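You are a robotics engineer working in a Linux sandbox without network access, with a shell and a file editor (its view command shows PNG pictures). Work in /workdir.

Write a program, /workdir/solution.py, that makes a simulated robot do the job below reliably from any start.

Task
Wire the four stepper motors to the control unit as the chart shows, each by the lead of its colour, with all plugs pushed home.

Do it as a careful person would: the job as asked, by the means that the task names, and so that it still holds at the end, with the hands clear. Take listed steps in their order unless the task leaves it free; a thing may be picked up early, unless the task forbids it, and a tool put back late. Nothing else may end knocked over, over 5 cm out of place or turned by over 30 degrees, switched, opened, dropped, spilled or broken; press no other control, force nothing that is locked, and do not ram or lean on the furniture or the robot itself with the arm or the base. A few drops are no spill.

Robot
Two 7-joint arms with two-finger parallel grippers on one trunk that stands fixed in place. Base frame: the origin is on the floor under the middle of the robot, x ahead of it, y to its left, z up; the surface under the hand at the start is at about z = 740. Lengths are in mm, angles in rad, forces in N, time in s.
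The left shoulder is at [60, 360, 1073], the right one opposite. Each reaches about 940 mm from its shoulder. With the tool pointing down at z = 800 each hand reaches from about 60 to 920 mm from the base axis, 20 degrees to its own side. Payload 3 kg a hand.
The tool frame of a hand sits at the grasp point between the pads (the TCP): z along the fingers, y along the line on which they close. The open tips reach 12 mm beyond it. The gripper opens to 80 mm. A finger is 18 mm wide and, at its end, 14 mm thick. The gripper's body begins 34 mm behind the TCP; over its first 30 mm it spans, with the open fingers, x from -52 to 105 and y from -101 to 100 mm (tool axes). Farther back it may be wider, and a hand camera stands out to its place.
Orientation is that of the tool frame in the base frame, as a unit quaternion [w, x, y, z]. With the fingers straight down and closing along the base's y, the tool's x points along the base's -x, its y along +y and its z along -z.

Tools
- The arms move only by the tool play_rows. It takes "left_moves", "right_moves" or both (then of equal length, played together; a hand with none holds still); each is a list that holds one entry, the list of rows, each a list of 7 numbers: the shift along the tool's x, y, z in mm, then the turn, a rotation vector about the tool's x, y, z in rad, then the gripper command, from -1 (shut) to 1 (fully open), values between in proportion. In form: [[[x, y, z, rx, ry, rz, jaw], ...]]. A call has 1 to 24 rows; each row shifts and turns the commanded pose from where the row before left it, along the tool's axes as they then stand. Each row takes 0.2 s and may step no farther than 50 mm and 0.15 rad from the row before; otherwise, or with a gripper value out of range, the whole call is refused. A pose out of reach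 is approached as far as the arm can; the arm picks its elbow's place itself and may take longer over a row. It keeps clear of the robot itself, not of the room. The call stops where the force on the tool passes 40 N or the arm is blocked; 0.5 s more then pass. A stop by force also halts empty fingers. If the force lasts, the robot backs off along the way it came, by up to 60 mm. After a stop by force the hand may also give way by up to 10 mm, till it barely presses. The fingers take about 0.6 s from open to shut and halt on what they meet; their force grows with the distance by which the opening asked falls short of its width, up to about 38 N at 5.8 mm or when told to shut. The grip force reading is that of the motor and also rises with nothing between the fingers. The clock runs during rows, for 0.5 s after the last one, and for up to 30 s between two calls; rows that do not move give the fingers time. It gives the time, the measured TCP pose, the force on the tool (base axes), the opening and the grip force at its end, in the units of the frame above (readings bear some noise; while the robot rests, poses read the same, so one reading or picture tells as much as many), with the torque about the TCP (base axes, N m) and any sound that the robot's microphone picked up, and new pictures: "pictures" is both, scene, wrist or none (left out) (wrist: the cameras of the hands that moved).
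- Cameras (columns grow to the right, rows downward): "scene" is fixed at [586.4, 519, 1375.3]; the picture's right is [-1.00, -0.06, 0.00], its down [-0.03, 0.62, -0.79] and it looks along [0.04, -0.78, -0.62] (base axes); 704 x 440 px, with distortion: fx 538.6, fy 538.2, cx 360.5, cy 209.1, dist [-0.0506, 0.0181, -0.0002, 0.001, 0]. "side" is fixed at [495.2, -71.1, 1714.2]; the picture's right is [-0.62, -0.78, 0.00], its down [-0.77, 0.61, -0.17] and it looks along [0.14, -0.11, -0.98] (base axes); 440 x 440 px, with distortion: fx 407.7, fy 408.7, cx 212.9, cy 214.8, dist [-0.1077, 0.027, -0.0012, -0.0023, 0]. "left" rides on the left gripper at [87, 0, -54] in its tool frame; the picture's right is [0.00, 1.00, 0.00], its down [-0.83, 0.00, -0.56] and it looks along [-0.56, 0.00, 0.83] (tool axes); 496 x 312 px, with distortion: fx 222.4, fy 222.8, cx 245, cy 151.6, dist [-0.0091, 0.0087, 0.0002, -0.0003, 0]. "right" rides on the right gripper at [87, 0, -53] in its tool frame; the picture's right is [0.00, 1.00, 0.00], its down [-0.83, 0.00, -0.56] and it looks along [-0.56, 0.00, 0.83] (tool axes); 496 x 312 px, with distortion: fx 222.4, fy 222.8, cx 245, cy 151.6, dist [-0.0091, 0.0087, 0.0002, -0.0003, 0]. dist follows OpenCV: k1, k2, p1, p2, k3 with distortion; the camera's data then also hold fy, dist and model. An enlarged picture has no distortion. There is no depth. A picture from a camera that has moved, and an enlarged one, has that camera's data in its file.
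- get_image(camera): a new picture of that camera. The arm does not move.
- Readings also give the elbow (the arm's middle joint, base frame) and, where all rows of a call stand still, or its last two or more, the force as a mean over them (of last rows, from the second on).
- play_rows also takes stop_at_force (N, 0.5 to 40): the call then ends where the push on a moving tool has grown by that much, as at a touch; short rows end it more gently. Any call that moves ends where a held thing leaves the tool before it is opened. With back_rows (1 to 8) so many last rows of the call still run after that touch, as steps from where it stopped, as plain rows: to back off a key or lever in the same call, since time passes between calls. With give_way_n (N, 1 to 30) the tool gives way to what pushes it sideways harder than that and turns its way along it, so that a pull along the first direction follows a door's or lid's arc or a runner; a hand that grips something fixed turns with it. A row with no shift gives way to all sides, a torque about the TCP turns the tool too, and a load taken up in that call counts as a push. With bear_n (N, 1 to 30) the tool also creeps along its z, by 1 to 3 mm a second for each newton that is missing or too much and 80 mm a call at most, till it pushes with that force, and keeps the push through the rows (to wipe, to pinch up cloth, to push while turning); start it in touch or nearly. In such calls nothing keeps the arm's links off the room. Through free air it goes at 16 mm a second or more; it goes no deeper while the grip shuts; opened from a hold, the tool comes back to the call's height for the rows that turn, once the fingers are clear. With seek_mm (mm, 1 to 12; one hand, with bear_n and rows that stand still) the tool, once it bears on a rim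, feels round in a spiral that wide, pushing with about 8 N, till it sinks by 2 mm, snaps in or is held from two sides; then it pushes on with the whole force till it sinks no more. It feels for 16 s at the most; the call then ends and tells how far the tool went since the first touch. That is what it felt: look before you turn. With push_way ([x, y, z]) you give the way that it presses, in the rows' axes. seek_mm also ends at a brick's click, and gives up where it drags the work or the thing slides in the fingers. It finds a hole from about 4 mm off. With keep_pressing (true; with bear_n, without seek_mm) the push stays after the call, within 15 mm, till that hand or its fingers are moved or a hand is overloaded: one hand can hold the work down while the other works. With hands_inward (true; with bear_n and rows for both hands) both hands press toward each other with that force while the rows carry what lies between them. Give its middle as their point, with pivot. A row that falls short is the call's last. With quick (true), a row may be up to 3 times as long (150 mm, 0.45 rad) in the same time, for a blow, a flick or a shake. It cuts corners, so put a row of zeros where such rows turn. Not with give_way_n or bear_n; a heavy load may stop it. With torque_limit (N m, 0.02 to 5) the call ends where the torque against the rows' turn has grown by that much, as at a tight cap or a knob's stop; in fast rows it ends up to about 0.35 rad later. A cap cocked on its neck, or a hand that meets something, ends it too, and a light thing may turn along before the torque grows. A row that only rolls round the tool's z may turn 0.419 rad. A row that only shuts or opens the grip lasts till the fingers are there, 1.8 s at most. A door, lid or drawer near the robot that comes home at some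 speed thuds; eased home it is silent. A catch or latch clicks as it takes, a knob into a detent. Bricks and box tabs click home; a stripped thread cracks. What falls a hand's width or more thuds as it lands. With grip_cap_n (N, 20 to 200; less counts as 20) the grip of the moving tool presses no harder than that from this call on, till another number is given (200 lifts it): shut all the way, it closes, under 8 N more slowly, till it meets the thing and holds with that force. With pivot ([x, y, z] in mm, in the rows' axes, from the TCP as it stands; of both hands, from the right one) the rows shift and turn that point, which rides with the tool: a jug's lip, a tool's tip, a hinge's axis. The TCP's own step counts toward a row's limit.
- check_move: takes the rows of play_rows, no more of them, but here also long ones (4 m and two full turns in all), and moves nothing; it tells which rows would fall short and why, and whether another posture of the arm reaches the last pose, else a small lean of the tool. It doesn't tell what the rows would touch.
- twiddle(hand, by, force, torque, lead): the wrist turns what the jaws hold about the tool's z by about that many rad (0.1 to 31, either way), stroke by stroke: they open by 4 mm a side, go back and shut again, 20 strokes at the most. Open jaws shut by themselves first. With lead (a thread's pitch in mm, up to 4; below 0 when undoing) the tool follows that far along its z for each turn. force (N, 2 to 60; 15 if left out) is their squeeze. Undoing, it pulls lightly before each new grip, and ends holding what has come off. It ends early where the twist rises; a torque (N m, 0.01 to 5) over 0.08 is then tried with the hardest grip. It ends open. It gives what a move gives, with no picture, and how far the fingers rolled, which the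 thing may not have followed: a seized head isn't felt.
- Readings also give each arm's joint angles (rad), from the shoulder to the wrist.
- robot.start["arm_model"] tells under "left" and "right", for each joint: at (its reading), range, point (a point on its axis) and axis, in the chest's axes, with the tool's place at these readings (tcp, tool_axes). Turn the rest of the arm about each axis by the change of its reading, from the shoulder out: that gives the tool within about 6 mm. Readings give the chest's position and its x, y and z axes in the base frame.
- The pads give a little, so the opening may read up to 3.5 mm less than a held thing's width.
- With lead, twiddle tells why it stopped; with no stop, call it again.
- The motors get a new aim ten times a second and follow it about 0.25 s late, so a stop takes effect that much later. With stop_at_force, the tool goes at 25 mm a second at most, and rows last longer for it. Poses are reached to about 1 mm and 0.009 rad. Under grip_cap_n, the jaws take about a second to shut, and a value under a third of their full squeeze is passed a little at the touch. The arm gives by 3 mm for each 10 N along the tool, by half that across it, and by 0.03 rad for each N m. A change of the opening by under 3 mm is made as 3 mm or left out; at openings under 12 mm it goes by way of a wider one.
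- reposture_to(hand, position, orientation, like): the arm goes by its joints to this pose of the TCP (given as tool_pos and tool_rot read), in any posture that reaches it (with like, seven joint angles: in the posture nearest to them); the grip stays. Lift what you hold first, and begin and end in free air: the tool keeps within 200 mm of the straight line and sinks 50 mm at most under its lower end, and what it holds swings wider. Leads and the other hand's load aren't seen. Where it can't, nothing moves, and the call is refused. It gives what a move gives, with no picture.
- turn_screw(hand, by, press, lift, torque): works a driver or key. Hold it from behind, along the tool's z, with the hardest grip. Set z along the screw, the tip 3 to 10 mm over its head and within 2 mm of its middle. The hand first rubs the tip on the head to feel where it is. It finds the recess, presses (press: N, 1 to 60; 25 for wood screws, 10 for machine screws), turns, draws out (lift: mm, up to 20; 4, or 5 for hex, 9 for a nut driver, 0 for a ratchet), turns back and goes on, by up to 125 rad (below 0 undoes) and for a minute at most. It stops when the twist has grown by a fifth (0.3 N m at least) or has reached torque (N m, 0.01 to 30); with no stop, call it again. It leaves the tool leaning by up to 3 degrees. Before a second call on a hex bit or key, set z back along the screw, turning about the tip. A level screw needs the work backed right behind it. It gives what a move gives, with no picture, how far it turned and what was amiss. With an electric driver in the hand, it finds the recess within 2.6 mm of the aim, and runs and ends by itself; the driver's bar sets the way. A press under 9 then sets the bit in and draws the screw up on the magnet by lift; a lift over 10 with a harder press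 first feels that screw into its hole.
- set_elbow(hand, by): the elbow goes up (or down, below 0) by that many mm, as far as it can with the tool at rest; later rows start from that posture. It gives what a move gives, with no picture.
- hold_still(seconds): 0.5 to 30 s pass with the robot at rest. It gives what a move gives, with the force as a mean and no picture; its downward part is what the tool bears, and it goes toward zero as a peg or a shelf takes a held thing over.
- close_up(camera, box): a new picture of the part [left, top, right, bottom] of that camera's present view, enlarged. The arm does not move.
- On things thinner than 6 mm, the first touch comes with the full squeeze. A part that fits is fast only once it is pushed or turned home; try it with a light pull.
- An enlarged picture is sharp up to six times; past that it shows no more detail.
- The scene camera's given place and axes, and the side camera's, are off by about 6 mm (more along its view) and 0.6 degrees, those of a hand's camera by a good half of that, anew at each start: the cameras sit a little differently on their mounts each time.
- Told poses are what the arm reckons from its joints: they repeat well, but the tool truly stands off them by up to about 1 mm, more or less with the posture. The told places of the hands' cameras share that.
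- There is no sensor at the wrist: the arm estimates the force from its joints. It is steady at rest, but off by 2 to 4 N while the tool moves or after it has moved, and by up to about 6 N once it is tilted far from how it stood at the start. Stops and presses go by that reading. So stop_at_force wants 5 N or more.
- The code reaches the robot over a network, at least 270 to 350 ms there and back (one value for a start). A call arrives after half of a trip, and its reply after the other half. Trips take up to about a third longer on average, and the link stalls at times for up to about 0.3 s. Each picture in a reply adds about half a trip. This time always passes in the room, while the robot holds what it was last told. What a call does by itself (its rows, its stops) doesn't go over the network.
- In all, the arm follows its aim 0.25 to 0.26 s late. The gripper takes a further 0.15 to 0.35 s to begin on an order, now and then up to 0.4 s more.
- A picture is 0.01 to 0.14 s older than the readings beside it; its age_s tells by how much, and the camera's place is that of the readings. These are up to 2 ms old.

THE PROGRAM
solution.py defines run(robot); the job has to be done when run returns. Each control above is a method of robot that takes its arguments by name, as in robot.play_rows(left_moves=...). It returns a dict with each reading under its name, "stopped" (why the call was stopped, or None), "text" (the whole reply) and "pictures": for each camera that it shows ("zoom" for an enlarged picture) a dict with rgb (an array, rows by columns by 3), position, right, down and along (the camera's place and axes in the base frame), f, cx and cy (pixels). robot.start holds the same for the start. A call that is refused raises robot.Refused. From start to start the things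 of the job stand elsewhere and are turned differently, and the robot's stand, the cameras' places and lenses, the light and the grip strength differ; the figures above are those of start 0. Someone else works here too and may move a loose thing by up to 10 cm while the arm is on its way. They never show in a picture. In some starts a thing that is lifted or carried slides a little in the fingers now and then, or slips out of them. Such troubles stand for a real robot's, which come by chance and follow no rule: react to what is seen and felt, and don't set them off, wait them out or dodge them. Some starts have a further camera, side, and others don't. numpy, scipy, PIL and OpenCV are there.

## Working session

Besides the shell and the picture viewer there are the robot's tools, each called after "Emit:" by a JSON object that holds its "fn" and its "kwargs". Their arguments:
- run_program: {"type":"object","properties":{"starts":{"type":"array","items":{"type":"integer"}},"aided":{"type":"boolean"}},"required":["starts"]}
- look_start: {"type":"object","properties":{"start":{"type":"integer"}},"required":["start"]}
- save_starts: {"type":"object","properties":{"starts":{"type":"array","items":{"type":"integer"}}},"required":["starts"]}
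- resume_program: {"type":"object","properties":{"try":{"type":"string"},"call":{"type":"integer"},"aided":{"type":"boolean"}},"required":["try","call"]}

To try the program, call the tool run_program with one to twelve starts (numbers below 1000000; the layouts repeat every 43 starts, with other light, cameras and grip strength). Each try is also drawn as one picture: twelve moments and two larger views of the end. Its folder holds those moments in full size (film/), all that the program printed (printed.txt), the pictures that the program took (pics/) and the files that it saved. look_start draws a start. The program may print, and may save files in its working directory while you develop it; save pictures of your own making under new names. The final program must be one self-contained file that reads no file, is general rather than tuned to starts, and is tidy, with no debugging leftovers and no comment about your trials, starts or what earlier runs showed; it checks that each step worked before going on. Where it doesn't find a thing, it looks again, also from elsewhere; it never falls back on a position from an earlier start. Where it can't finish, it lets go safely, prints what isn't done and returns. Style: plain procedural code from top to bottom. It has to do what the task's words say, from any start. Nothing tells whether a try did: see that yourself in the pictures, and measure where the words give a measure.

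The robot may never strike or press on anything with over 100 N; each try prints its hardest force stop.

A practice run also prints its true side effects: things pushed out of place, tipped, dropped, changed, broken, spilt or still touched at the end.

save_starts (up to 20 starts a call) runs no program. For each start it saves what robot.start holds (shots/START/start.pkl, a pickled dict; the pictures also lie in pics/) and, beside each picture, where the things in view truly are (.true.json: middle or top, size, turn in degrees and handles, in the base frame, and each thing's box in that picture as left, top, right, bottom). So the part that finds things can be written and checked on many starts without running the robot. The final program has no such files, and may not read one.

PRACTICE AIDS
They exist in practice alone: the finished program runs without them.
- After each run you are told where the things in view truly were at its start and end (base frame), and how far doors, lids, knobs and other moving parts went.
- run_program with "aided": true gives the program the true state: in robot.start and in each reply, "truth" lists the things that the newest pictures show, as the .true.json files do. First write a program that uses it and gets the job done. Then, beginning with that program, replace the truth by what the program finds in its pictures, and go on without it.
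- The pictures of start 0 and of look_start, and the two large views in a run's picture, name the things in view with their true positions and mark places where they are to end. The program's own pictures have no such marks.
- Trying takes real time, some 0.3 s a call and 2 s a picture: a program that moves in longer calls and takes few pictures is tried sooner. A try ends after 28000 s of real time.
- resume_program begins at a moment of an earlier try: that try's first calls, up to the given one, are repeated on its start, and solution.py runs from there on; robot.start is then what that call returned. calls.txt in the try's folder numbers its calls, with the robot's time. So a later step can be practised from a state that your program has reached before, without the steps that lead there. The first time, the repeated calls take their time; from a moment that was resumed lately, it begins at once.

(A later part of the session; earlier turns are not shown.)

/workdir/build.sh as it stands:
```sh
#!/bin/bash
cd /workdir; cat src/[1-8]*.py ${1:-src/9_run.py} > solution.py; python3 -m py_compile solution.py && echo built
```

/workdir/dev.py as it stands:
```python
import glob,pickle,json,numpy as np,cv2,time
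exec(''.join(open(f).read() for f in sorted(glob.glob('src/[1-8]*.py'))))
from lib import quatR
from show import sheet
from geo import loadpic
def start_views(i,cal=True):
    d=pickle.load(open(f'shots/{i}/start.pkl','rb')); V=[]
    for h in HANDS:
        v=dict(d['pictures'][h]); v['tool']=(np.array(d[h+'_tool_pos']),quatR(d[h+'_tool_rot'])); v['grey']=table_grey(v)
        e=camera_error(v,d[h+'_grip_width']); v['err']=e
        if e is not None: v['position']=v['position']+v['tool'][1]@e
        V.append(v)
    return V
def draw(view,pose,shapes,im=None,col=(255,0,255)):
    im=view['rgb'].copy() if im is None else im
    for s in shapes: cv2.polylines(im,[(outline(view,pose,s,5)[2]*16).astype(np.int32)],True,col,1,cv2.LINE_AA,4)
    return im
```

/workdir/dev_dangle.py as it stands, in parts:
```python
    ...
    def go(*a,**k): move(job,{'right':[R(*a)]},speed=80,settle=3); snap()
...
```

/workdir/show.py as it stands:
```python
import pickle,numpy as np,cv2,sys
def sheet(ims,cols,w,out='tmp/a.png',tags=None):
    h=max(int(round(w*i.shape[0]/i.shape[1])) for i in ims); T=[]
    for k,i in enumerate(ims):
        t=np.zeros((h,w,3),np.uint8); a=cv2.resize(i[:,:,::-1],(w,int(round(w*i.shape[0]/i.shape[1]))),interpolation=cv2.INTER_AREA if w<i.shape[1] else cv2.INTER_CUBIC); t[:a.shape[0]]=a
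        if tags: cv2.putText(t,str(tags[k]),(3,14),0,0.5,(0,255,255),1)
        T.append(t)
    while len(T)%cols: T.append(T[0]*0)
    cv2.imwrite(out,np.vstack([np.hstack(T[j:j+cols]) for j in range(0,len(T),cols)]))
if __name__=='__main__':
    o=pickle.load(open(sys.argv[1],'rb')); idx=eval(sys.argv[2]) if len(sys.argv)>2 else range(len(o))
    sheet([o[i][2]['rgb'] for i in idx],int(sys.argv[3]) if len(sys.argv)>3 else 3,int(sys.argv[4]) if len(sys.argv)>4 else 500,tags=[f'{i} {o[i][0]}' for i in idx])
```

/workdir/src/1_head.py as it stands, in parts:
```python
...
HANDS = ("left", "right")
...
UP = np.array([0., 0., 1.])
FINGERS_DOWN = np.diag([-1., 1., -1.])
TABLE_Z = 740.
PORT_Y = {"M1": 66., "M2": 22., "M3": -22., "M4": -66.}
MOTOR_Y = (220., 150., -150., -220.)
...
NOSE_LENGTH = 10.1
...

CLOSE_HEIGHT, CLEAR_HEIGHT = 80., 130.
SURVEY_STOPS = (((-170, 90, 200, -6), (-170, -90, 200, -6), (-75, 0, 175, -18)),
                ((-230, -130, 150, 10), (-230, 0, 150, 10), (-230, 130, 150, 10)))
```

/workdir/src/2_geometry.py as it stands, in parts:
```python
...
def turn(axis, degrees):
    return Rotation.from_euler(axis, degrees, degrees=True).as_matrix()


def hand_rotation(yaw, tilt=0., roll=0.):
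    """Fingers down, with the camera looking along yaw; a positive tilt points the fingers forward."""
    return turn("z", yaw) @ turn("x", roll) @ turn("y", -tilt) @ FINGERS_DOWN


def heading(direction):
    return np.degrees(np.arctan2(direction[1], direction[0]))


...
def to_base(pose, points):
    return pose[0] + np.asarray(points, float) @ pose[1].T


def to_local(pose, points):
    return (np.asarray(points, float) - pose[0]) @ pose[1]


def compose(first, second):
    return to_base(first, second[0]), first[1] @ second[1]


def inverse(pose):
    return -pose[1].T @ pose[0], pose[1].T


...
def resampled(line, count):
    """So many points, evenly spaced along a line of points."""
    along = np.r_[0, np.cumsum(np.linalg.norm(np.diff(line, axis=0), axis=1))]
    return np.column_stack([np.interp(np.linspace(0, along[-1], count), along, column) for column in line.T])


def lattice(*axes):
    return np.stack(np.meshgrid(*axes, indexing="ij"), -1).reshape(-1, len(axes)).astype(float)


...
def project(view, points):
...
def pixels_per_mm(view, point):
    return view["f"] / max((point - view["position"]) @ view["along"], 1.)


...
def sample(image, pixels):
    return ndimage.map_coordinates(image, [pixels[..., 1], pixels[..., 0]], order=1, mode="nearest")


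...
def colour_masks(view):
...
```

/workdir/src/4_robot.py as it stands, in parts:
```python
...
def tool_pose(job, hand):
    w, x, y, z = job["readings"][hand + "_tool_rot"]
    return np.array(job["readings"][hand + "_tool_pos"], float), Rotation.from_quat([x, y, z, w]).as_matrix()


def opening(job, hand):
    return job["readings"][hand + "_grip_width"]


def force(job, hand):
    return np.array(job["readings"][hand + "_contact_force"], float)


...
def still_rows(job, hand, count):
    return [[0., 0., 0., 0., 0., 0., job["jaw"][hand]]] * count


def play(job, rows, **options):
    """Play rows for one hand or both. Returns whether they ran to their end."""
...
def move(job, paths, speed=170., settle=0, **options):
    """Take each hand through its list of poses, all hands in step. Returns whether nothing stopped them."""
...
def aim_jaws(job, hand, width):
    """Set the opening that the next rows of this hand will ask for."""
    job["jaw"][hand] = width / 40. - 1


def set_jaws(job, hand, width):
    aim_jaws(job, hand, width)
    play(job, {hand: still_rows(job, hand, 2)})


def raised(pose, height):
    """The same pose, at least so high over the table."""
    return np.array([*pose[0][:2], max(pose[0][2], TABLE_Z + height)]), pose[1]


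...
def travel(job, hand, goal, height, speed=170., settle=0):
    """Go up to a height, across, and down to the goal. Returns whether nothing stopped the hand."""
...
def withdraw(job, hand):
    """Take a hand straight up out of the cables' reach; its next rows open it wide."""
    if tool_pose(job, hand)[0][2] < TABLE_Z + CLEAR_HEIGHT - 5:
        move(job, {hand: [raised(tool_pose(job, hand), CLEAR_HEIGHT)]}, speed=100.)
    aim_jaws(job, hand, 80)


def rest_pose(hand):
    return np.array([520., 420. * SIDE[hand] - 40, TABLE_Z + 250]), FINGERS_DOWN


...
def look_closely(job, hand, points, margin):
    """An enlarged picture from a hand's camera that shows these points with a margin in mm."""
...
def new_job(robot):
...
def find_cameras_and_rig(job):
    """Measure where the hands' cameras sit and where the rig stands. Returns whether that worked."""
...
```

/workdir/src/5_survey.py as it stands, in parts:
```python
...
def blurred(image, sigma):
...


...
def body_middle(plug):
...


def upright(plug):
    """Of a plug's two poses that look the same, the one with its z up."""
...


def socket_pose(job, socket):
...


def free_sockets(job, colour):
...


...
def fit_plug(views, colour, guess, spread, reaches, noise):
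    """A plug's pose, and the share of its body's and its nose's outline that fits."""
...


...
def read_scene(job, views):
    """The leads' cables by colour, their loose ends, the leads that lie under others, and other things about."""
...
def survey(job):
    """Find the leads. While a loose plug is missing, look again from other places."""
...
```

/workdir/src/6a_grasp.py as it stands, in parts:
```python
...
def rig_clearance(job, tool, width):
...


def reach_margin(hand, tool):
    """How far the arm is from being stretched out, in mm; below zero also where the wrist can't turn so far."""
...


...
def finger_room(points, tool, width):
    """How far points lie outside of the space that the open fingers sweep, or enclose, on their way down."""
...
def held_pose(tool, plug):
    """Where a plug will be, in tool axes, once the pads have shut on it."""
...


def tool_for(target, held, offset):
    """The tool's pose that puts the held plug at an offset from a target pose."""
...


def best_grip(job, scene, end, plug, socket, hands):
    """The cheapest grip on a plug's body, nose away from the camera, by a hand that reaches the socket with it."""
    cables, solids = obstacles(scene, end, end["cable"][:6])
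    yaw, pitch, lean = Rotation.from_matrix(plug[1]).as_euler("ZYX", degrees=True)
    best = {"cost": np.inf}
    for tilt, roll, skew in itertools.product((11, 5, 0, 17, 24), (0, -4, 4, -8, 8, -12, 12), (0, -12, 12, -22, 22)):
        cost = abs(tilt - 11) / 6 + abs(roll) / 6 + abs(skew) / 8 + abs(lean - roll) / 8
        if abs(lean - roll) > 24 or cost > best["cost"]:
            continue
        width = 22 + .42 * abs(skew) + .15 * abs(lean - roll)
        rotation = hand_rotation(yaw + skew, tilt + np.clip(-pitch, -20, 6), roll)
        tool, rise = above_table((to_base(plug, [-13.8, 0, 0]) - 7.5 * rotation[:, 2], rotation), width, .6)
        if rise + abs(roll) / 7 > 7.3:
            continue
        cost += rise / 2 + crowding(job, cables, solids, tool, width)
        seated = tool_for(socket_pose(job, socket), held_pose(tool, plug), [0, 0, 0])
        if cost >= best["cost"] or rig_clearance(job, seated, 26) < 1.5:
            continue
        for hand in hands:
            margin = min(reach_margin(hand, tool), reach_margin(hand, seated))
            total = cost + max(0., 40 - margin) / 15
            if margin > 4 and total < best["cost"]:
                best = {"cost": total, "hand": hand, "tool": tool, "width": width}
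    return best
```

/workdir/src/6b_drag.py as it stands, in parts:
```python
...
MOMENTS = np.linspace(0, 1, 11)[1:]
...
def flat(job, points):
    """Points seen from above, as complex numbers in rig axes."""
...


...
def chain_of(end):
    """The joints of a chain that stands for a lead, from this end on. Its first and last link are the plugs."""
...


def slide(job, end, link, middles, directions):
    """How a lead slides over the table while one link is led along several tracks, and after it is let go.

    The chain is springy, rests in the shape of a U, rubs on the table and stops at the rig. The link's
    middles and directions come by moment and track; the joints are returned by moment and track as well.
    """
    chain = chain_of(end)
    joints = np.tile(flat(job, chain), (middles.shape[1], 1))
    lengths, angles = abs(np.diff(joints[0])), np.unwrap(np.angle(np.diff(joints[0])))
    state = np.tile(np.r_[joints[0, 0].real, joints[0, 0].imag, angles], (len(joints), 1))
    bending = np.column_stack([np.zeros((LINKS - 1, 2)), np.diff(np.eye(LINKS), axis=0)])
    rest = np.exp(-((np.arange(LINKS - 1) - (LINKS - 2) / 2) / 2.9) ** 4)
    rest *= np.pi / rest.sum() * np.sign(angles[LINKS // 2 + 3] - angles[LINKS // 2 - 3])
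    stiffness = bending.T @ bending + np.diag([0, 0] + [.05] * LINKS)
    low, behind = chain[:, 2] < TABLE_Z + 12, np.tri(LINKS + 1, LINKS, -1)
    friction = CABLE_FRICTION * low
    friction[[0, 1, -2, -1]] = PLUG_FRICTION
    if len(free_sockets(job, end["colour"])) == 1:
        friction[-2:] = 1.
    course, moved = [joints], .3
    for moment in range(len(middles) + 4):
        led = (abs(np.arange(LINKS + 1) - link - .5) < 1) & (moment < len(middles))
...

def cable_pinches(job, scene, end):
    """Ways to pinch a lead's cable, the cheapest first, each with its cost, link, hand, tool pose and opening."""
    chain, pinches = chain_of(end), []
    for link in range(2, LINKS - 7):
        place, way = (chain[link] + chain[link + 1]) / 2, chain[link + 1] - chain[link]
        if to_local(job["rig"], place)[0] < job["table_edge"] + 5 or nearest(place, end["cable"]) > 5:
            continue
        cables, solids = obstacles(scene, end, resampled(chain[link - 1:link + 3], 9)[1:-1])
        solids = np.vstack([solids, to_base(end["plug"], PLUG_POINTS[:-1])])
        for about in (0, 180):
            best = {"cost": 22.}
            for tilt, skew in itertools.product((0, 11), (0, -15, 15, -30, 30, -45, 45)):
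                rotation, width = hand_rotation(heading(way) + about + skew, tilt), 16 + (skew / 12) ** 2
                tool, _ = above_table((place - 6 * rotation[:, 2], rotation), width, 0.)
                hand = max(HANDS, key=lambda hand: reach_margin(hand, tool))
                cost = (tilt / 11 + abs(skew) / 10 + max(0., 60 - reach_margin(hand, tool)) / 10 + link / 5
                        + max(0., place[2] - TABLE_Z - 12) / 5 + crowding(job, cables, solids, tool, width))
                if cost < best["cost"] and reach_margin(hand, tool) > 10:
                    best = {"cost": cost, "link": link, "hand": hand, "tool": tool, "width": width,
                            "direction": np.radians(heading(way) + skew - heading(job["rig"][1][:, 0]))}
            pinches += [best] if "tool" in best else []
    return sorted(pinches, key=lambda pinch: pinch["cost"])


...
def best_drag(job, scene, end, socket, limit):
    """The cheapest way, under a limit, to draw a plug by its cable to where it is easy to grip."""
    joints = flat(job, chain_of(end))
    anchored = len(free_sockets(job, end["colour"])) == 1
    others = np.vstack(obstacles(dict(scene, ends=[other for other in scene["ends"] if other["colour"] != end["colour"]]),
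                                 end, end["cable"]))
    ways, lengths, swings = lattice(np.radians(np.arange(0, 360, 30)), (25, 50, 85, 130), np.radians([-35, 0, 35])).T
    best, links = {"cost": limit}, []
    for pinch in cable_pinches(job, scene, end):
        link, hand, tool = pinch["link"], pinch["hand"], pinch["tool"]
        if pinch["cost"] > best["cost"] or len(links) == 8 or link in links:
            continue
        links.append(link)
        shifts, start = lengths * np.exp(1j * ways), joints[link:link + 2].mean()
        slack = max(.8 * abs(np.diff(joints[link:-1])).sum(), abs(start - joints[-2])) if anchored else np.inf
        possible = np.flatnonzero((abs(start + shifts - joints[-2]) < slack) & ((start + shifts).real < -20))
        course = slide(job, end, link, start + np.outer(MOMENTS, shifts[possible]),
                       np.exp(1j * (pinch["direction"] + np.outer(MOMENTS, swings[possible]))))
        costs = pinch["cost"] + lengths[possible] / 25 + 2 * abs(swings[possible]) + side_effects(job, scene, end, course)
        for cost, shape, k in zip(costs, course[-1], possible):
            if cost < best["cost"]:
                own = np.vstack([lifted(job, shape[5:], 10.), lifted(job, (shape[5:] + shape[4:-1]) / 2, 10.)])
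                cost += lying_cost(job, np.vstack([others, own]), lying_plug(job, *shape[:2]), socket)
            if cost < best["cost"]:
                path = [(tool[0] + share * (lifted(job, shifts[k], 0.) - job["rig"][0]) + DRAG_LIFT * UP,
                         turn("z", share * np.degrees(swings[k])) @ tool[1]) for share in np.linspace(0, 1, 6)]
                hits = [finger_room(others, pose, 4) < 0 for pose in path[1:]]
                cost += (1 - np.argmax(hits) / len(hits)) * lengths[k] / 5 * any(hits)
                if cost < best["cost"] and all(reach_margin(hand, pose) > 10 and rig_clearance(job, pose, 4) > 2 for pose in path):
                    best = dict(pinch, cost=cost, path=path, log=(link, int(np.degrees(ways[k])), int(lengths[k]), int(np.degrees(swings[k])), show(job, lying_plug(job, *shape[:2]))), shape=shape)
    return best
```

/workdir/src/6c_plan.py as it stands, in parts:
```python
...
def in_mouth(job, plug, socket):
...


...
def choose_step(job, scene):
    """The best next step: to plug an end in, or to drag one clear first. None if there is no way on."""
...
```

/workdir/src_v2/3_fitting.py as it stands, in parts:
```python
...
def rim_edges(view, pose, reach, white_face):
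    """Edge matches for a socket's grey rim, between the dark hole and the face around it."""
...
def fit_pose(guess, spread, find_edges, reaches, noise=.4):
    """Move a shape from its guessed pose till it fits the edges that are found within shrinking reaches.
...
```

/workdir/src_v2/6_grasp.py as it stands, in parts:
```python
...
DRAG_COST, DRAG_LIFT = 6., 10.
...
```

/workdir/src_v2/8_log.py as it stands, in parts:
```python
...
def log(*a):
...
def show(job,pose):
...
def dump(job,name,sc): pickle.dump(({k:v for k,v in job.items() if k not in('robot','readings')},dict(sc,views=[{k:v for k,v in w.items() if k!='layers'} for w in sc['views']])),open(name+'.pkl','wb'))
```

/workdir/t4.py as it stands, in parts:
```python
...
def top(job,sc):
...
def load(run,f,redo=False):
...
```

View /workdir/tmp/a.png

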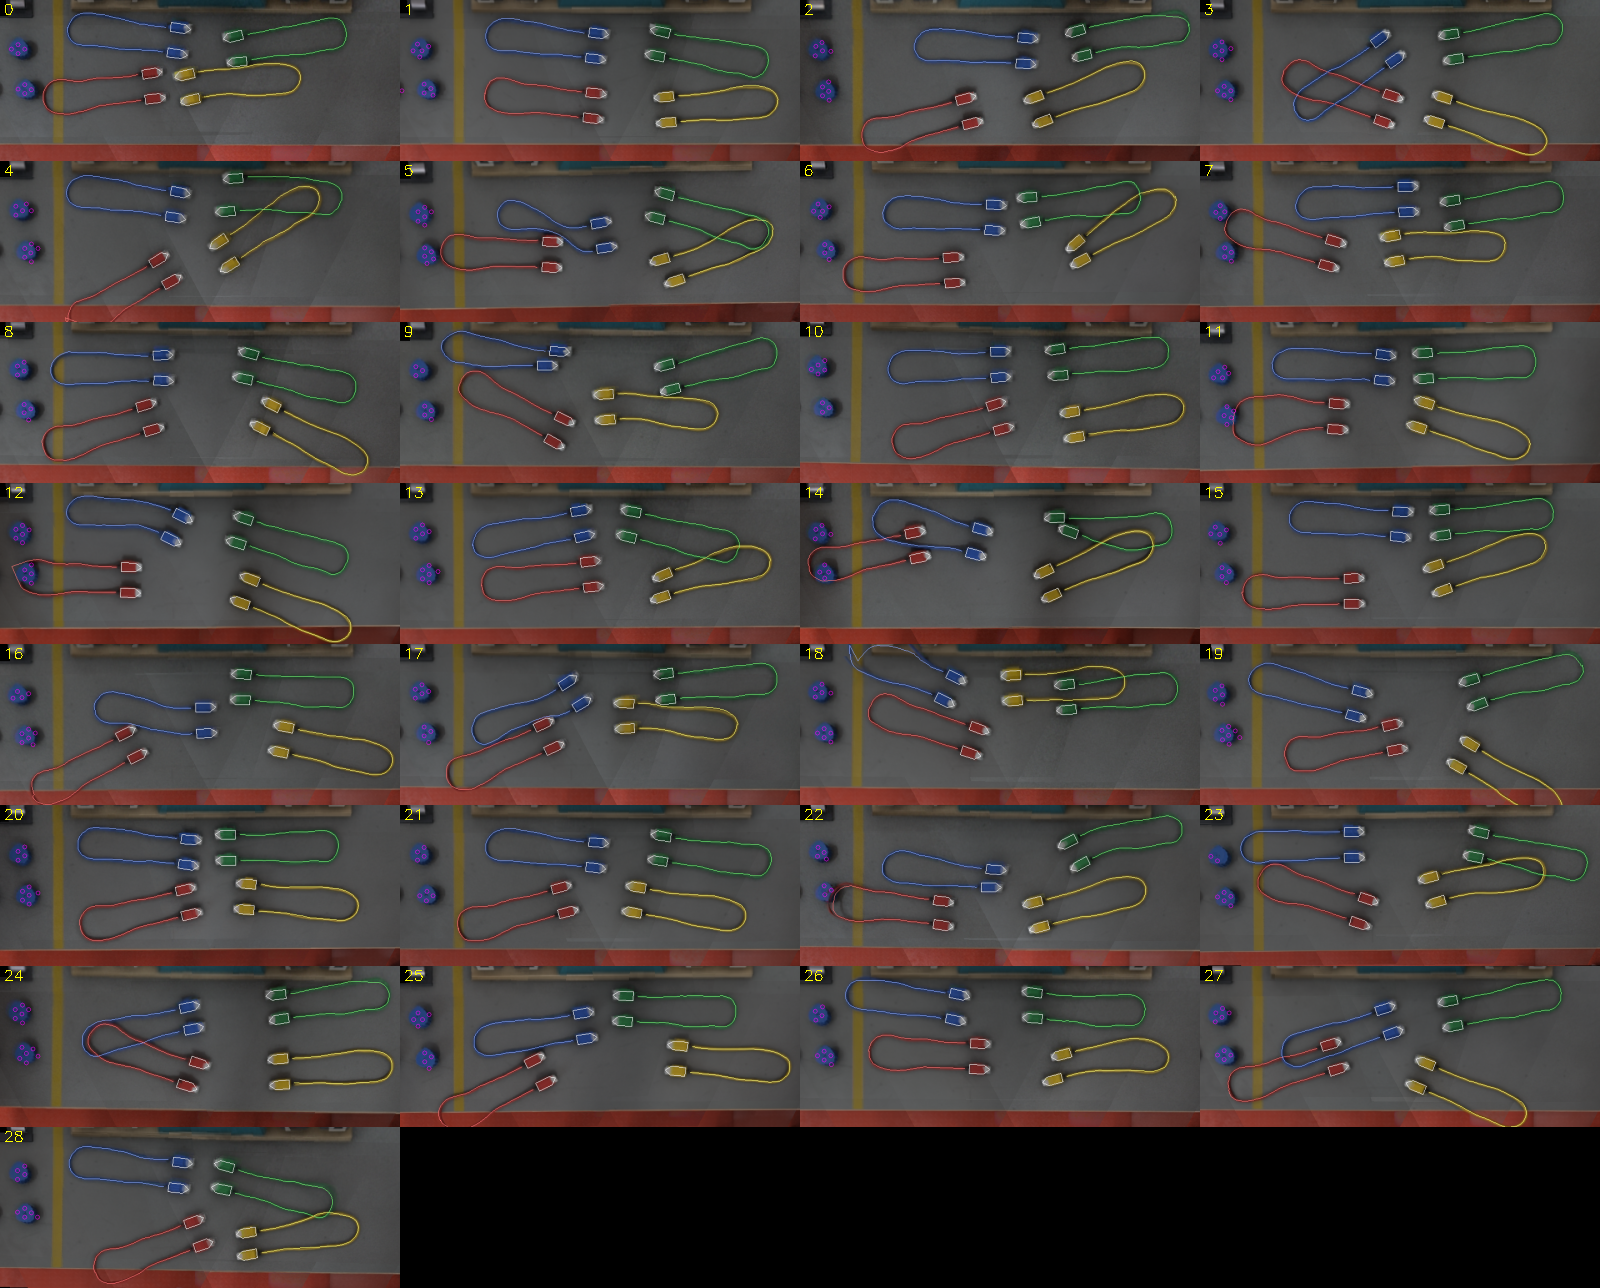

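```bash
cd /workdir && cat > src/7_handling.py <<'E'
# ---------------------------------------------------------------- picking, dragging and plugging

PLUG_CORNERS = np.vstack([lattice((-26, 0), (-8, 8), (-6.5, 6.5)), [[NOSE_LENGTH, 0, 0]]])


def see_plug(job, hand, colour, plug):
    """A loose plug's exact pose from close by, or None where it isn't there any more."""
    view = look_closely(job, hand, to_base(plug, PLUG_CORNERS), 9)
    fits = [fit_plug([view], colour, (plug[0], plug[1] @ turn("x", roll)), (3, 3, 2, 20, 10, 10), (5, 3, 2, 1, .5), .5)
            for roll in (0, 90)]
    pose, body_share, _ = max(fits, key=lambda fit: 2 * fit[1] + fit[2])
    log('  see',['%.2f %.2f'%f[1:] for f in fits],show(job,pose))
    return upright(pose) if body_share > .5 else None


def see_cable(job, hand, colour, piece):
    """How far a piece of cable lies aside from where it is thought to be, or None where it isn't seen."""
    view = look_closely(job, hand, piece, 15)
    across = np.cross(UP, piece[-1] - piece[0])
    offsets = np.outer(np.arange(-9, 9.1, .5), across / np.linalg.norm(across))
    mask = blurred(colour_masks(view)[colour], pixels_per_mm(view, piece[0]))
    shows = sample(mask, project(view, piece + offsets[:, None])).mean(axis=1) - np.linalg.norm(offsets, axis=1) / 60
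    log('  cable',offsets[shows.argmax()].round(1),round(shows.max(),2))
    return offsets[shows.argmax()] if shows.max() > .25 else None


def holds_plug(job, hand):
    return 14 < opening(job, hand) < 16.5


def see_held_plug(view, colour, held):
    """The pose of the held plug in tool axes, or None where no plug is seen between the fingers."""
    pose, body_share, nose_share = fit_plug([view], colour, compose(view["tool"], held), (4, 1, 3, 4, 8, 4),
                                            (3, 2, 1, .6, .4), .5)
    held = compose(inverse(view["tool"]), pose)
    log('  held',held[0].round(1),Rotation.from_matrix(FINGERS_DOWN@held[1]).as_rotvec(degrees=True).round(1),round(body_share,2),round(nose_share,2))
    return held if body_share > .4 and body_share + nose_share > .7 else None


def see_socket(job, hand, colour, held, socket):
    """The held plug's pose in tool axes and the socket's pose, both from one picture; None for what isn't seen."""
    guess = socket_pose(job, socket)
    points = np.vstack([to_base(compose(tool_pose(job, hand), held), PLUG_CORNERS), to_base(guess, lattice((0,), (-7, 7), (-5, 5)))])
    view = look_closely(job, hand, points, 3)
    pose, (share,) = fit_pose(guess, (1, 3, 3, .2, .2, .2),
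                              lambda at, reach: rim_edges(view, at, reach, socket not in PORT_Y), (3.5, 2, 1, .5), .5)
    log('  socket',to_local(guess,pose[0]).round(1),round(share,2))
    return see_held_plug(view, colour, held), pose if share > .6 else None


def see_depth(job, hand, colour, mouth):
    """How far the body of the plug in a socket is past the mouth, seen from over it, or None."""
    view = look_closely(job, hand, to_base(mouth, PLUG_CORNERS), 6)
    pose, body_share, _ = fit_plug([view], colour, mouth, (4, 1, .7, 3, 3, 3), (3, 2, 1, .5), .5)
    log('  seated',to_local(mouth,pose[0]).round(1),show(job,pose),round(body_share,2))
    return to_local(mouth, pose[0])[0] if body_share > .5 else None


def hover(job, hand, tool):
    """Bring an empty hand over a grasp, near enough for a close look. Returns whether nothing stopped it."""
    aim_jaws(job, hand, 44)
    return travel(job, hand, raised(tool, max(CLOSE_HEIGHT, tool[0][2] - TABLE_Z + 45)), CLEAR_HEIGHT, settle=2)


def come_down(job, hand, tool, width):
    """Lower the open fingers to a grasp, feeling the way at the end. Returns how far short they stay."""
    aim_jaws(job, hand, width)
    if (move(job, {hand: [raised(tool, CLOSE_HEIGHT), (tool[0] + 20 * UP, tool[1])]}, speed=70., settle=2)
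            and move(job, {hand: [(tool[0] + 5 * UP, tool[1])]}, speed=20., stop_at_force=8)):
        move(job, {hand: [tool]}, speed=7., settle=1, stop_at_force=6)
    log('  down',(tool_pose(job,hand)[0]-tool[0]).round(1),force(job,hand),(job['readings']['stopped'] or '')[:60])
    return tool_pose(job, hand)[0][2] - tool[0][2]


def let_go(job, hand, width):
    """Open the fingers a little and take the hand straight up."""
    set_jaws(job, hand, width)
    move(job, {hand: [raised(tool_pose(job, hand), CLOSE_HEIGHT)]}, speed=60., settle=2)


def put_down(job, hand):
    """Lay whatever the hand holds on the table, away from the rig."""
    place, rotation = tool_pose(job, hand)
    if opening(job, hand) > 1:
        x, y, height = to_local(job["rig"], place)
        clear = to_base(job["rig"], [np.clip(x, -170., -110.), y, height])
        move(job, {hand: [(clear, rotation), (np.append(clear[:2], TABLE_Z + 36), rotation)]}, speed=50.)
        move(job, {hand: [(np.append(clear[:2], TABLE_Z + 19), rotation)]}, speed=12., stop_at_force=6)
    let_go(job, hand, 26)


def tip_over(job, hand, plug):
    """Roll a plug that stands on its narrow side onto its wide one, with a finger, away from the rig."""
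    tool = np.append(body_middle(plug)[:2], TABLE_Z + 22), hand_rotation(heading(plug[1][:, 0]))
    way = tool[1][:, 1] * -np.sign(tool[1][:, 1] @ job["rig"][1][:, 0])
    if rig_clearance(job, tool, 23) > 2 and come_down(job, hand, tool, 23) < 3:
        move(job, {hand: [(tool[0] + aside * way + up * UP, tool[1])
                          for aside, up in ((5.5, 0), (10.5, 3.8), (16, 5.5), (23, 5.5))]}, speed=12.)
    log('  tipped')
    let_go(job, hand, 30)


def grip_plug(job, scene, step, socket):
    """Shut the fingers on a loose plug, fit for a socket if one is given. Returns the plug's pose, or None."""
    hand, end = step["hand"], step["end"]
    plug = see_plug(job, hand, end["colour"], end["plug"]) if hover(job, hand, step["tool"]) else None
    if plug is None:
        return None
    if plug[1][2, 2] < .6:
        tip_over(job, hand, plug)
        return None
    grip = best_grip(job, scene, end, plug, socket, [hand])
    if "tool" not in grip:
        log('  no grip')
        return None
    log('  grasp',round(grip['cost'],1),show(job,(grip['tool'][0],grip['tool'][1]@FINGERS_DOWN)))
    if come_down(job, hand, grip["tool"], grip["width"]) < 4:
        set_jaws(job, hand, 0)
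    log('  shut',opening(job,hand),job['readings'][hand+'_grasp_force'])
    if holds_plug(job, hand):
        return plug
    let_go(job, hand, grip["width"])
    return None


def pinch_cable(job, step):
    """Shut the fingers on a cable. Returns whether they hold it."""
    hand, end, tool = step["hand"], step["end"], step["tool"]
    piece = resampled(chain_of(end)[step["link"] - 1:step["link"] + 3], 15)[3:-3]
    offset = see_cable(job, hand, end["colour"], piece) if hover(job, hand, tool) else None
    if offset is None:
        return False
    come_down(job, hand, (tool[0] + offset - .5 * UP, tool[1]), step["width"])
    set_jaws(job, hand, 0)
    log('  pinch',opening(job,hand))
    if .6 < opening(job, hand) < 5.5:
        return True
    let_go(job, hand, step["width"])
    return False


def drag_clear(job, scene, step):
    """Take a lead by its cable or by a plug and draw it over the table."""
    hand, path = step["hand"], step["path"]
    if pinch_cable(job, step) if step["link"] else grip_plug(job, scene, step, None) is not None:
        if move(job, {hand: path}, speed=60.):
            move(job, {hand: [(path[-1][0] - (DRAG_LIFT - 3) * UP, path[-1][1])]}, speed=20.)
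        log('  dragged',opening(job,hand),force(job,hand),job['readings']['stopped'])
        let_go(job, hand, step["width"])


def ringed_things(job, scene, colour):
    """The things on the table that a lead's loop lies around."""
    cable = flat(job, scene["cables"][colour])
    return [thing for thing in scene["things"] if abs(np.diff(np.unwrap(np.angle(cable - flat(job, thing)))).sum()) > 4]


def carry(job, scene, step, plug):
    """Lift the gripped plug and bring it before its socket. Returns its pose in tool axes, or None."""
    hand, colour, socket = step["hand"], step["end"]["colour"], step["socket"]
    tool = tool_pose(job, hand)
    held = held_pose(tool, plug)
    away = tool[0] - 16 * in_mouth(job, plug, socket) * job["rig"][1][:, 0], tool[1]
    if not move(job, {hand: [away, raised(away, CLOSE_HEIGHT)]}, speed=60., settle=1) or not holds_plug(job, hand):
        return None
    view = look_closely(job, hand, to_base(compose(tool_pose(job, hand), held), PLUG_CORNERS), 4)
    held, height = see_held_plug(view, colour, held), CLOSE_HEIGHT
    if held is None:
        return None
    ringed = ringed_things(job, scene, colour)
    if ringed:
        log('  peel')
        height = PEEL_HEIGHT
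        if not move(job, {hand: [raised((np.mean(ringed, axis=0), tool[1]), height)]}, speed=110.):
            return None
    goal = tool_for(socket_pose(job, socket), held, SIGHTING_OFFSETS[0])
    return held if travel(job, hand, goal, height, speed=110., settle=3) else None


def push_along(job, hand, held, distance, **options):
    """Move the held plug slowly along its nose. Returns whether nothing stopped it."""
    count = int(abs(distance) / 1.5) + 1
    row = [*(held[1][:, 0] * distance / count).tolist(), 0., 0., 0., job["jaw"][hand]]
    return play(job, {hand: [row] * count + still_rows(job, hand, 1)}, **options)


def depth_in(job, hand, held, mouth):
    return to_local(mouth, compose(tool_pose(job, hand), held)[0])[0]


def push_home(job, hand, held, mouth):
    """Feed the nose into the mouth and push till the plug snaps in, then ease off. Returns whether it did."""
    move(job, {hand: [tool_for(mouth, held, [-13.5, 0, 0])]}, speed=25., settle=3)
    pre=to_local(mouth, compose(tool_pose(job, hand), held)[0]).round(1)
    free = push_along(job, hand, held, 6.5, stop_at_force=10)
    log('  enter',pre,free,round(depth_in(job, hand, held, mouth),1),force(job,hand))
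    if not free and depth_in(job, hand, held, mouth) < -8.5:
        play(job, {hand: still_rows(job, hand, 2)}, bear_n=10, seek_mm=3, push_way=held[1][:, 0].tolist())
        log('  seek',to_local(mouth, compose(tool_pose(job, hand), held)[0]).round(1),job['readings']['text'][-200:])
        if depth_in(job, hand, held, mouth) < -8.5:
            return False
    aim = depth_in(job, hand, held, mouth)
    for goal in (4., 7., 10.):
        free = push_along(job, hand, held, goal - aim)
        snapped, aim = "snap" in job["readings"]["text"], goal
        log('  push',goal,free,snapped,to_local(mouth, compose(tool_pose(job, hand), held)[0]).round(1),force(job,hand))
        if snapped or not free:
            break
    if free:
        push_along(job, hand, held, min(0., depth_in(job, hand, held, mouth) + .7 - aim))
    return snapped


def plug_in(job, scene, step):
    """Take a loose plug to its socket, push it home and let go."""
    hand, colour, socket = step["hand"], step["end"]["colour"], step["socket"]
    plug = grip_plug(job, scene, step, socket)
    if plug is None:
        return
    held = carry(job, scene, step, plug)
    for offset in SIGHTING_OFFSETS:
        if held is None or not holds_plug(job, hand):
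            break
        sighting = tool_for(socket_pose(job, socket), held, offset)
        if np.linalg.norm(sighting[0] - tool_pose(job, hand)[0]) > 3:
            move(job, {hand: [sighting]}, speed=25., settle=3)
        held, mouth = see_socket(job, hand, colour, held, socket)
        if held is None or mouth is None:
            continue
        if reach_margin(hand, tool_for(mouth, held, [0, 0, 0])) < -3:
            log('  out of reach',reach_margin(hand, tool_for(mouth, held, [0, 0, 0])))
            break
        snapped = push_home(job, hand, held, mouth)
        if snapped or depth_in(job, hand, held, mouth) > -6:
            let_go(job, hand, 26)
            depth = see_depth(job, hand, colour, mouth)
            if snapped if depth is None else depth > (-2.5 if snapped else -1.2):
                job["plugged"][socket] = {"colour": colour, "hand": hand, "from": tool_pose(job, hand),
                                          "mouth": mouth, "depth": depth}
            return
        push_along(job, hand, held, -16 - depth_in(job, hand, held, mouth))
    put_down(job, hand)


def clear_for(job, hand):
    """Take the other hand out of this one's way."""
    other = HANDS[hand == "left"]
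    withdraw(job, other)
    move(job, {other: [rest_pose(other)]}, speed=220.)


def check_seated(job):
    """Look once more at each plug that was pushed home, and strike off any that has come out since."""
    for socket, seat in sorted(job["plugged"].items(), key=lambda item: (item[1]["hand"], job["socket_y"][item[0]])):
        hand = seat["hand"]
        clear_for(job, hand)
        aim_jaws(job, hand, 26)
        if seat["depth"] is not None and travel(job, hand, seat["from"], CLEAR_HEIGHT, settle=2):
            depth = see_depth(job, hand, seat["colour"], seat["mouth"])
            log('  recheck',socket,round(seat['depth'],1),depth and round(depth,1))
            if depth is None or depth < min(seat["depth"] - 2, -1.2):
                del job["plugged"][socket]


E
python3 - <<'E'
import re
p='/workdir/src/1_head.py'; s=open(p).read()
s=s.replace("CLOSE_HEIGHT, CLEAR_HEIGHT = 80., 130.\n","CLOSE_HEIGHT, CLEAR_HEIGHT, PEEL_HEIGHT = 80., 130., 260.\nSIGHTING_OFFSETS = ((-24, 0, -7), (-28, 0, -11), (-22, 0, -7))\n")
open(p,'w').write(s)
E
cat > dev_v3.py <<'E'
def run(robot):
    job=new_job(robot); job['socket_y']=dict(PORT_Y,**dict(zip('ZXEY',MOTOR_Y)))
    job['wiring']={'red':('X','M1'),'green':('Y','M2'),'blue':('Z','M3'),'yellow':('E','M4')}
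    find_cameras_and_rig(job)
    for n in range(26):
        scene=survey(job); dump(job,'s%02d'%n,scene)
        log('==',n,'t',job['readings']['t'],*job['plugged'])
        step=choose_step(job,scene)
        if step is None: log('NO STEP'); break
        log('DO','drag' if 'path' in step else 'plug',step['end']['colour'],step['socket'],step['hand'],round(step['cost'],1),step.get('log',''))
        clear_for(job,step['hand'])
        if 'path' in step: drag_clear(job,scene,step)
        else: plug_in(job,scene,step)
        job['tried'].append(step['tool'][0])
        if len(job['plugged'])==8: check_seated(job)
        if len(job['plugged'])==8: break
    scene=survey(job); dump(job,'s%02d'%(n+1),scene)
    print(n+1,*job['plugged'])
E
OMP_NUM_THREADS=1 python3 t5.py -v 012/9:0 012/9:4 013/26:0 013/26:4 | cut -c1-150
```

```text
   grip red X (-159 75 5|-115 1 -0) 10.0 0.0 10.0
   grip yellow E (-111 22 6|93 3 -3) 10.0 0.3 10.3
012 9:0 0s plug X l 10  
   grip blue Z (-34 83 9|-101 -10 1) 12.0 inf inf
   drag blue Z 34.7 (15, 180, 130, -35, '(-53 89 6|-73 0 0)')
   grip blue M3 (-59 106 6|-90 -1 -0) 16.0 46.9 97.9
   drag blue M3 24.6 (12, 270, 85, -35, '(-92 37 6|-89 0 0)')
012 9:4 2s drag M3 l 38 (12, 270, 85, -35, '(-92 37 6|-89 0 0)') 
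   grip red X (-120 47 7|-93 -2 1) 10.0 0.1 10.1
   grip yellow E (-142 -82 6|105 2 -3) 10.0 0.4 10.4
013 26:0 0s plug X l 10  
   grip blue Z (-34 85 8|-102 -8 0) 12.0 inf inf
   drag blue Z 33.1 (13, 239, 25, 0, '(-36 62 6|-98 0 0)')
   grip blue M3 (-79 92 8|-102 -7 1) 16.0 inf inf
   drag blue M3 12.1 (10, 180, 130, -35, '(-111 100 6|-59 0 0)')
013 26:4 2s drag M3 l 32 (10, 180, 130, -35, '(-111 100 6|-59 0 0)') 
```

```bash
cd /workdir && cat > t8.py <<'E'
from t4 import *
import dev,os
dev.log=lambda *a:None
for f in sys.argv[1:]:
    run,f=f.split('/'); cache='tmp/c_%s_%s.pkl'%(run,f)
    if os.path.exists(cache): job,sc,im=pickle.load(open(cache,'rb'))
    else:
        job,sc=load(run,f); job.setdefault('tried',[]); sc=read_scene(job,sc['views']); im=top(job,sc); del sc['views']; pickle.dump((job,sc,im),open(cache,'wb'))
    out=[]
    for e in sc['ends']:
        c=slide(job,e,0,np.zeros((0,1)),np.zeros((0,1))); d=abs(c[-1]-c[0])[0]
        out.append('%s%d %.0f/%.0f'%(e['colour'][0],len(free_sockets(job,e['colour'])),d[0],d.max()))
    print(f,*out,sep=' | ')
E
OMP_NUM_THREADS=1 python3 t8.py 012/4:3 012/6:6 013/28:7 013/19:7 012/9:4 013/26:4 012/12:3 013/22:2 012/14:2 013/18:4 013/27:6 013/22:7
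```

```text
4:3 | r1 0/11 | g1 7/127 | b2 0/4 | b2 0/4 | y1 1/104
6:6 | r1 1/13 | g1 3/35 | y2 1/4 | y2 1/4
28:7 | r1 0/6 | g1 34/152 | y1 0/24
19:7 | r1 0/6 | y1 0/7
9:4 | r1 0/11 | b2 1/4 | b2 1/4 | y1 1/10
26:4 | r1 0/8 | b2 0/3 | b2 0/3 | y1 0/10
12:3 | r1 0/15 | g1 2/25 | b2 6/14 | b2 2/14 | y1 0/6
22:2 | r1 1/12 | g1 10/22 | b2 0/3 | b2 0/3 | y2 0/4 | y2 0/4
14:2 | r1 34/34 | g2 1/3 | g2 0/3 | b2 0/14 | b2 0/14 | y1 0/10
18:4 | r1 0/8 | g1 0/2 | b2 1/25 | b2 5/23 | y2 0/4 | y2 0/4
27:6 | r1 0/24 | b1 9/123 | y1 0/7
22:7 | r1 0/8 | y2 0/2 | y2 1/2
```

```bash
cd /workdir && python3 - <<'E'
p='/workdir/src/6b_drag.py'; s=open(p).read()
s=s.replace('''def slide(job, end, link, middles, directions):
    """How a lead slides over the table while one link is led along several tracks, and after it is let go.

    The chain is springy, rests in the shape of a U, rubs on the table and stops at the rig. The link's
    middles and directions come by moment and track; the joints are returned by moment and track as well.
    """''','''def slide(job, end, link, middles, directions, caught):
    """How a lead slides over the table while one link is led along several tracks, and after it is let go.

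    The chain is springy, rubs on the table and stops at the rig. It rests in the shape of a U, or as it
    lies if it is caught on something. The link's middles and directions come by moment and track; the
    joints are returned by moment and track as well.
    """''')
s=s.replace('''    stiffness = bending.T''','''    rest = np.diff(angles) if caught else rest
    stiffness = bending.T''')
s=s.replace('''def cable_pinches(job, scene, end):
    """Ways to pinch a lead's cable, the cheapest first, each with its cost, link, hand, tool pose and opening."""
    chain, pinches = chain_of(end), []
''','''def is_caught(job, end):
    """Whether something holds a lead as it lies, since left to itself it would spring elsewhere."""
    course = slide(job, end, 0, np.zeros((0, 1)), np.zeros((0, 1)), False)
    return abs(course[-1] - course[0]).max() > 30


def holds_on(job, scene, end):
    """Ways to take hold of a lead, the cheapest first, each with its cost, link, hand, tool pose and opening."""
    chain, pinches = chain_of(end), []
    grip = best_grip(job, scene, end, end["plug"], None, HANDS) if end["seen"] else {}
    if "tool" in grip:
        pinches.append(dict(grip, link=0, direction=np.angle(np.diff(flat(job, [[0, 0, 0], 1e3 * np.cross(UP, grip["tool"][1][:, 1])]))[0])))
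''')
s=s.replace("for pinch in cable_pinches(job, scene, end):","for pinch in holds_on(job, scene, end):")
s=s.replace("np.outer(MOMENTS, swings[possible]))))","np.outer(MOMENTS, swings[possible]))), caught)")
s=s.replace('''    best, links = {"cost": limit}, []''','''    best, links, caught = {"cost": limit}, [], is_caught(job, end)''')
s=s.replace("finger_room(others, pose, 4) < 0","finger_room(others, pose, 4 if link else 16) < 0").replace("rig_clearance(job, pose, 4) > 2","rig_clearance(job, pose, 4 if link else 16) > 2")
s=s.replace('''dict(grip, link=0, direction=np.angle(np.diff(flat(job, [[0, 0, 0], 1e3 * np.cross(UP, grip["tool"][1][:, 1])]))[0])))''','''dict(grip, link=0, direction=heading(grip["tool"][1][:, 1]) + 90))''')
s=s.replace('''"direction": np.radians(heading(way) + skew - heading(job["rig"][1][:, 0]))}''','''"direction": heading(way) + skew}''')
s=s.replace('''        course = slide(job, end, link, start + np.outer(MOMENTS, shifts[possible]),
                       np.exp(1j * (pinch["direction"] + np.outer(MOMENTS, swings[possible]))), caught)''','''        direction = np.radians(pinch["direction"] - heading(job["rig"][1][:, 0]))
        course = slide(job, end, link, start + np.outer(MOMENTS, shifts[possible]),
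                       np.exp(1j * (direction + np.outer(MOMENTS, swings[possible]))), caught)''')
open(p,'w').write(s)
p='/workdir/src/6a_grasp.py'; s=open(p).read()
old=s[s.index('        seated = tool_for(socket_pose(job, socket), held_pose'):s.index('            total = cost + max')]
s=s.replace(old,'''        seated = tool_for(socket_pose(job, socket), held_pose(tool, plug), [0, 0, 0]) if socket else tool
        if cost >= best["cost"] or socket and rig_clearance(job, seated, 26) < 1.5:
            continue
        for hand in hands:
            margin = min(reach_margin(hand, tool), reach_margin(hand, seated))
''')
s=s.replace('by a hand that reaches the socket with it."""','by a hand that reaches any socket given."""')
open(p,'w').write(s)
E
OMP_NUM_THREADS=1 python3 t5.py 012/4:3 012/6:6 013/28:7 012/9:4 012/9:6 013/26:4 013/18:4 013/27:6 013/22:7 013/18:3 013/19:7 012/14:2| cut -c1-150
```

```text
012 4:3 1s drag Y r 19 (9, 210, 50, 35, '(-30 -31 6|79 0 0)') 
012 6:6 1s drag Y r 16 (7, 239, 130, 0, '(-4 -123 6|4 0 0)') 
013 28:7 1s drag Y r 19 (13, 330, 25, -35, '(-41 -29 6|96 0 0)') 
012 9:4 2s drag M3 l 38 (12, 270, 85, -35, '(-92 37 6|-89 0 0)') 
012 9:6 2s drag Z l 40 (15, 180, 130, -35, '(-54 91 6|-73 0 0)') 
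013 26:4 2s drag M3 l 32 (10, 180, 130, -35, '(-111 100 6|-59 0 0)') 
013 18:4 3s drag M3 l 30 (10, 210, 25, -35, '(-121 70 6|-103 0 0)') 
013 27:6 1s drag Z l 17 (12, 239, 130, 35, '(-42 55 7|-48 0 0)') 
013 22:7 2s drag E r 26 (15, 300, 50, 0, '(-139 -84 6|103 0 0)') 
013 18:3 3s plug M2 r 24  {'yellow'}
013 19:7 1s drag M1 r 93 (6, 239, 50, -35, '(-173 -12 6|-74 0 0)') 
012 14:2 4s plug M3 l 18  
```

View /workdir/tmp/a.png

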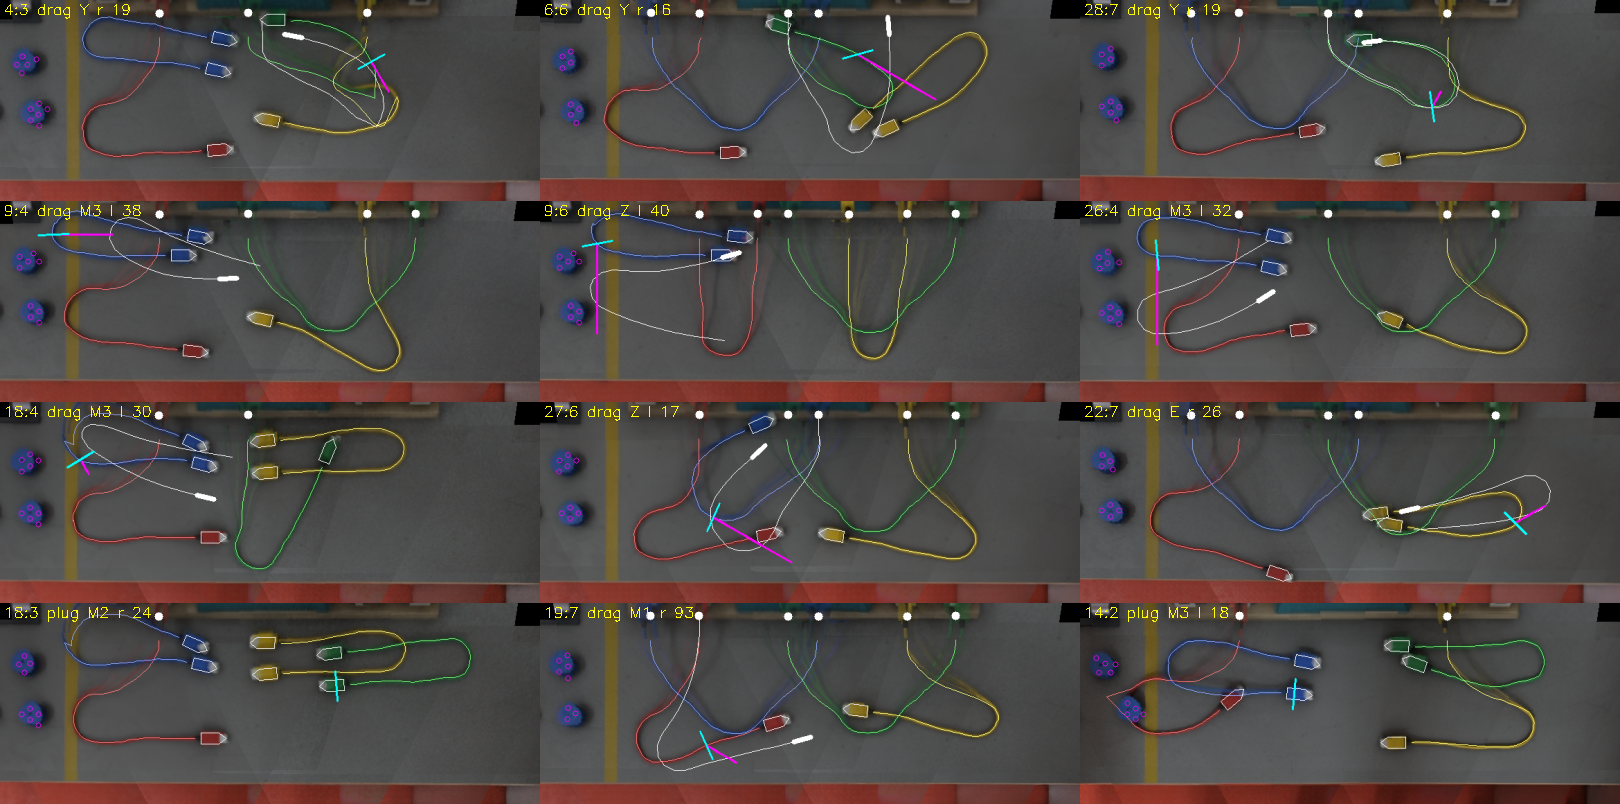

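```bash
cd /workdir && ./build.sh dev_v3.py
```

```text
built
```

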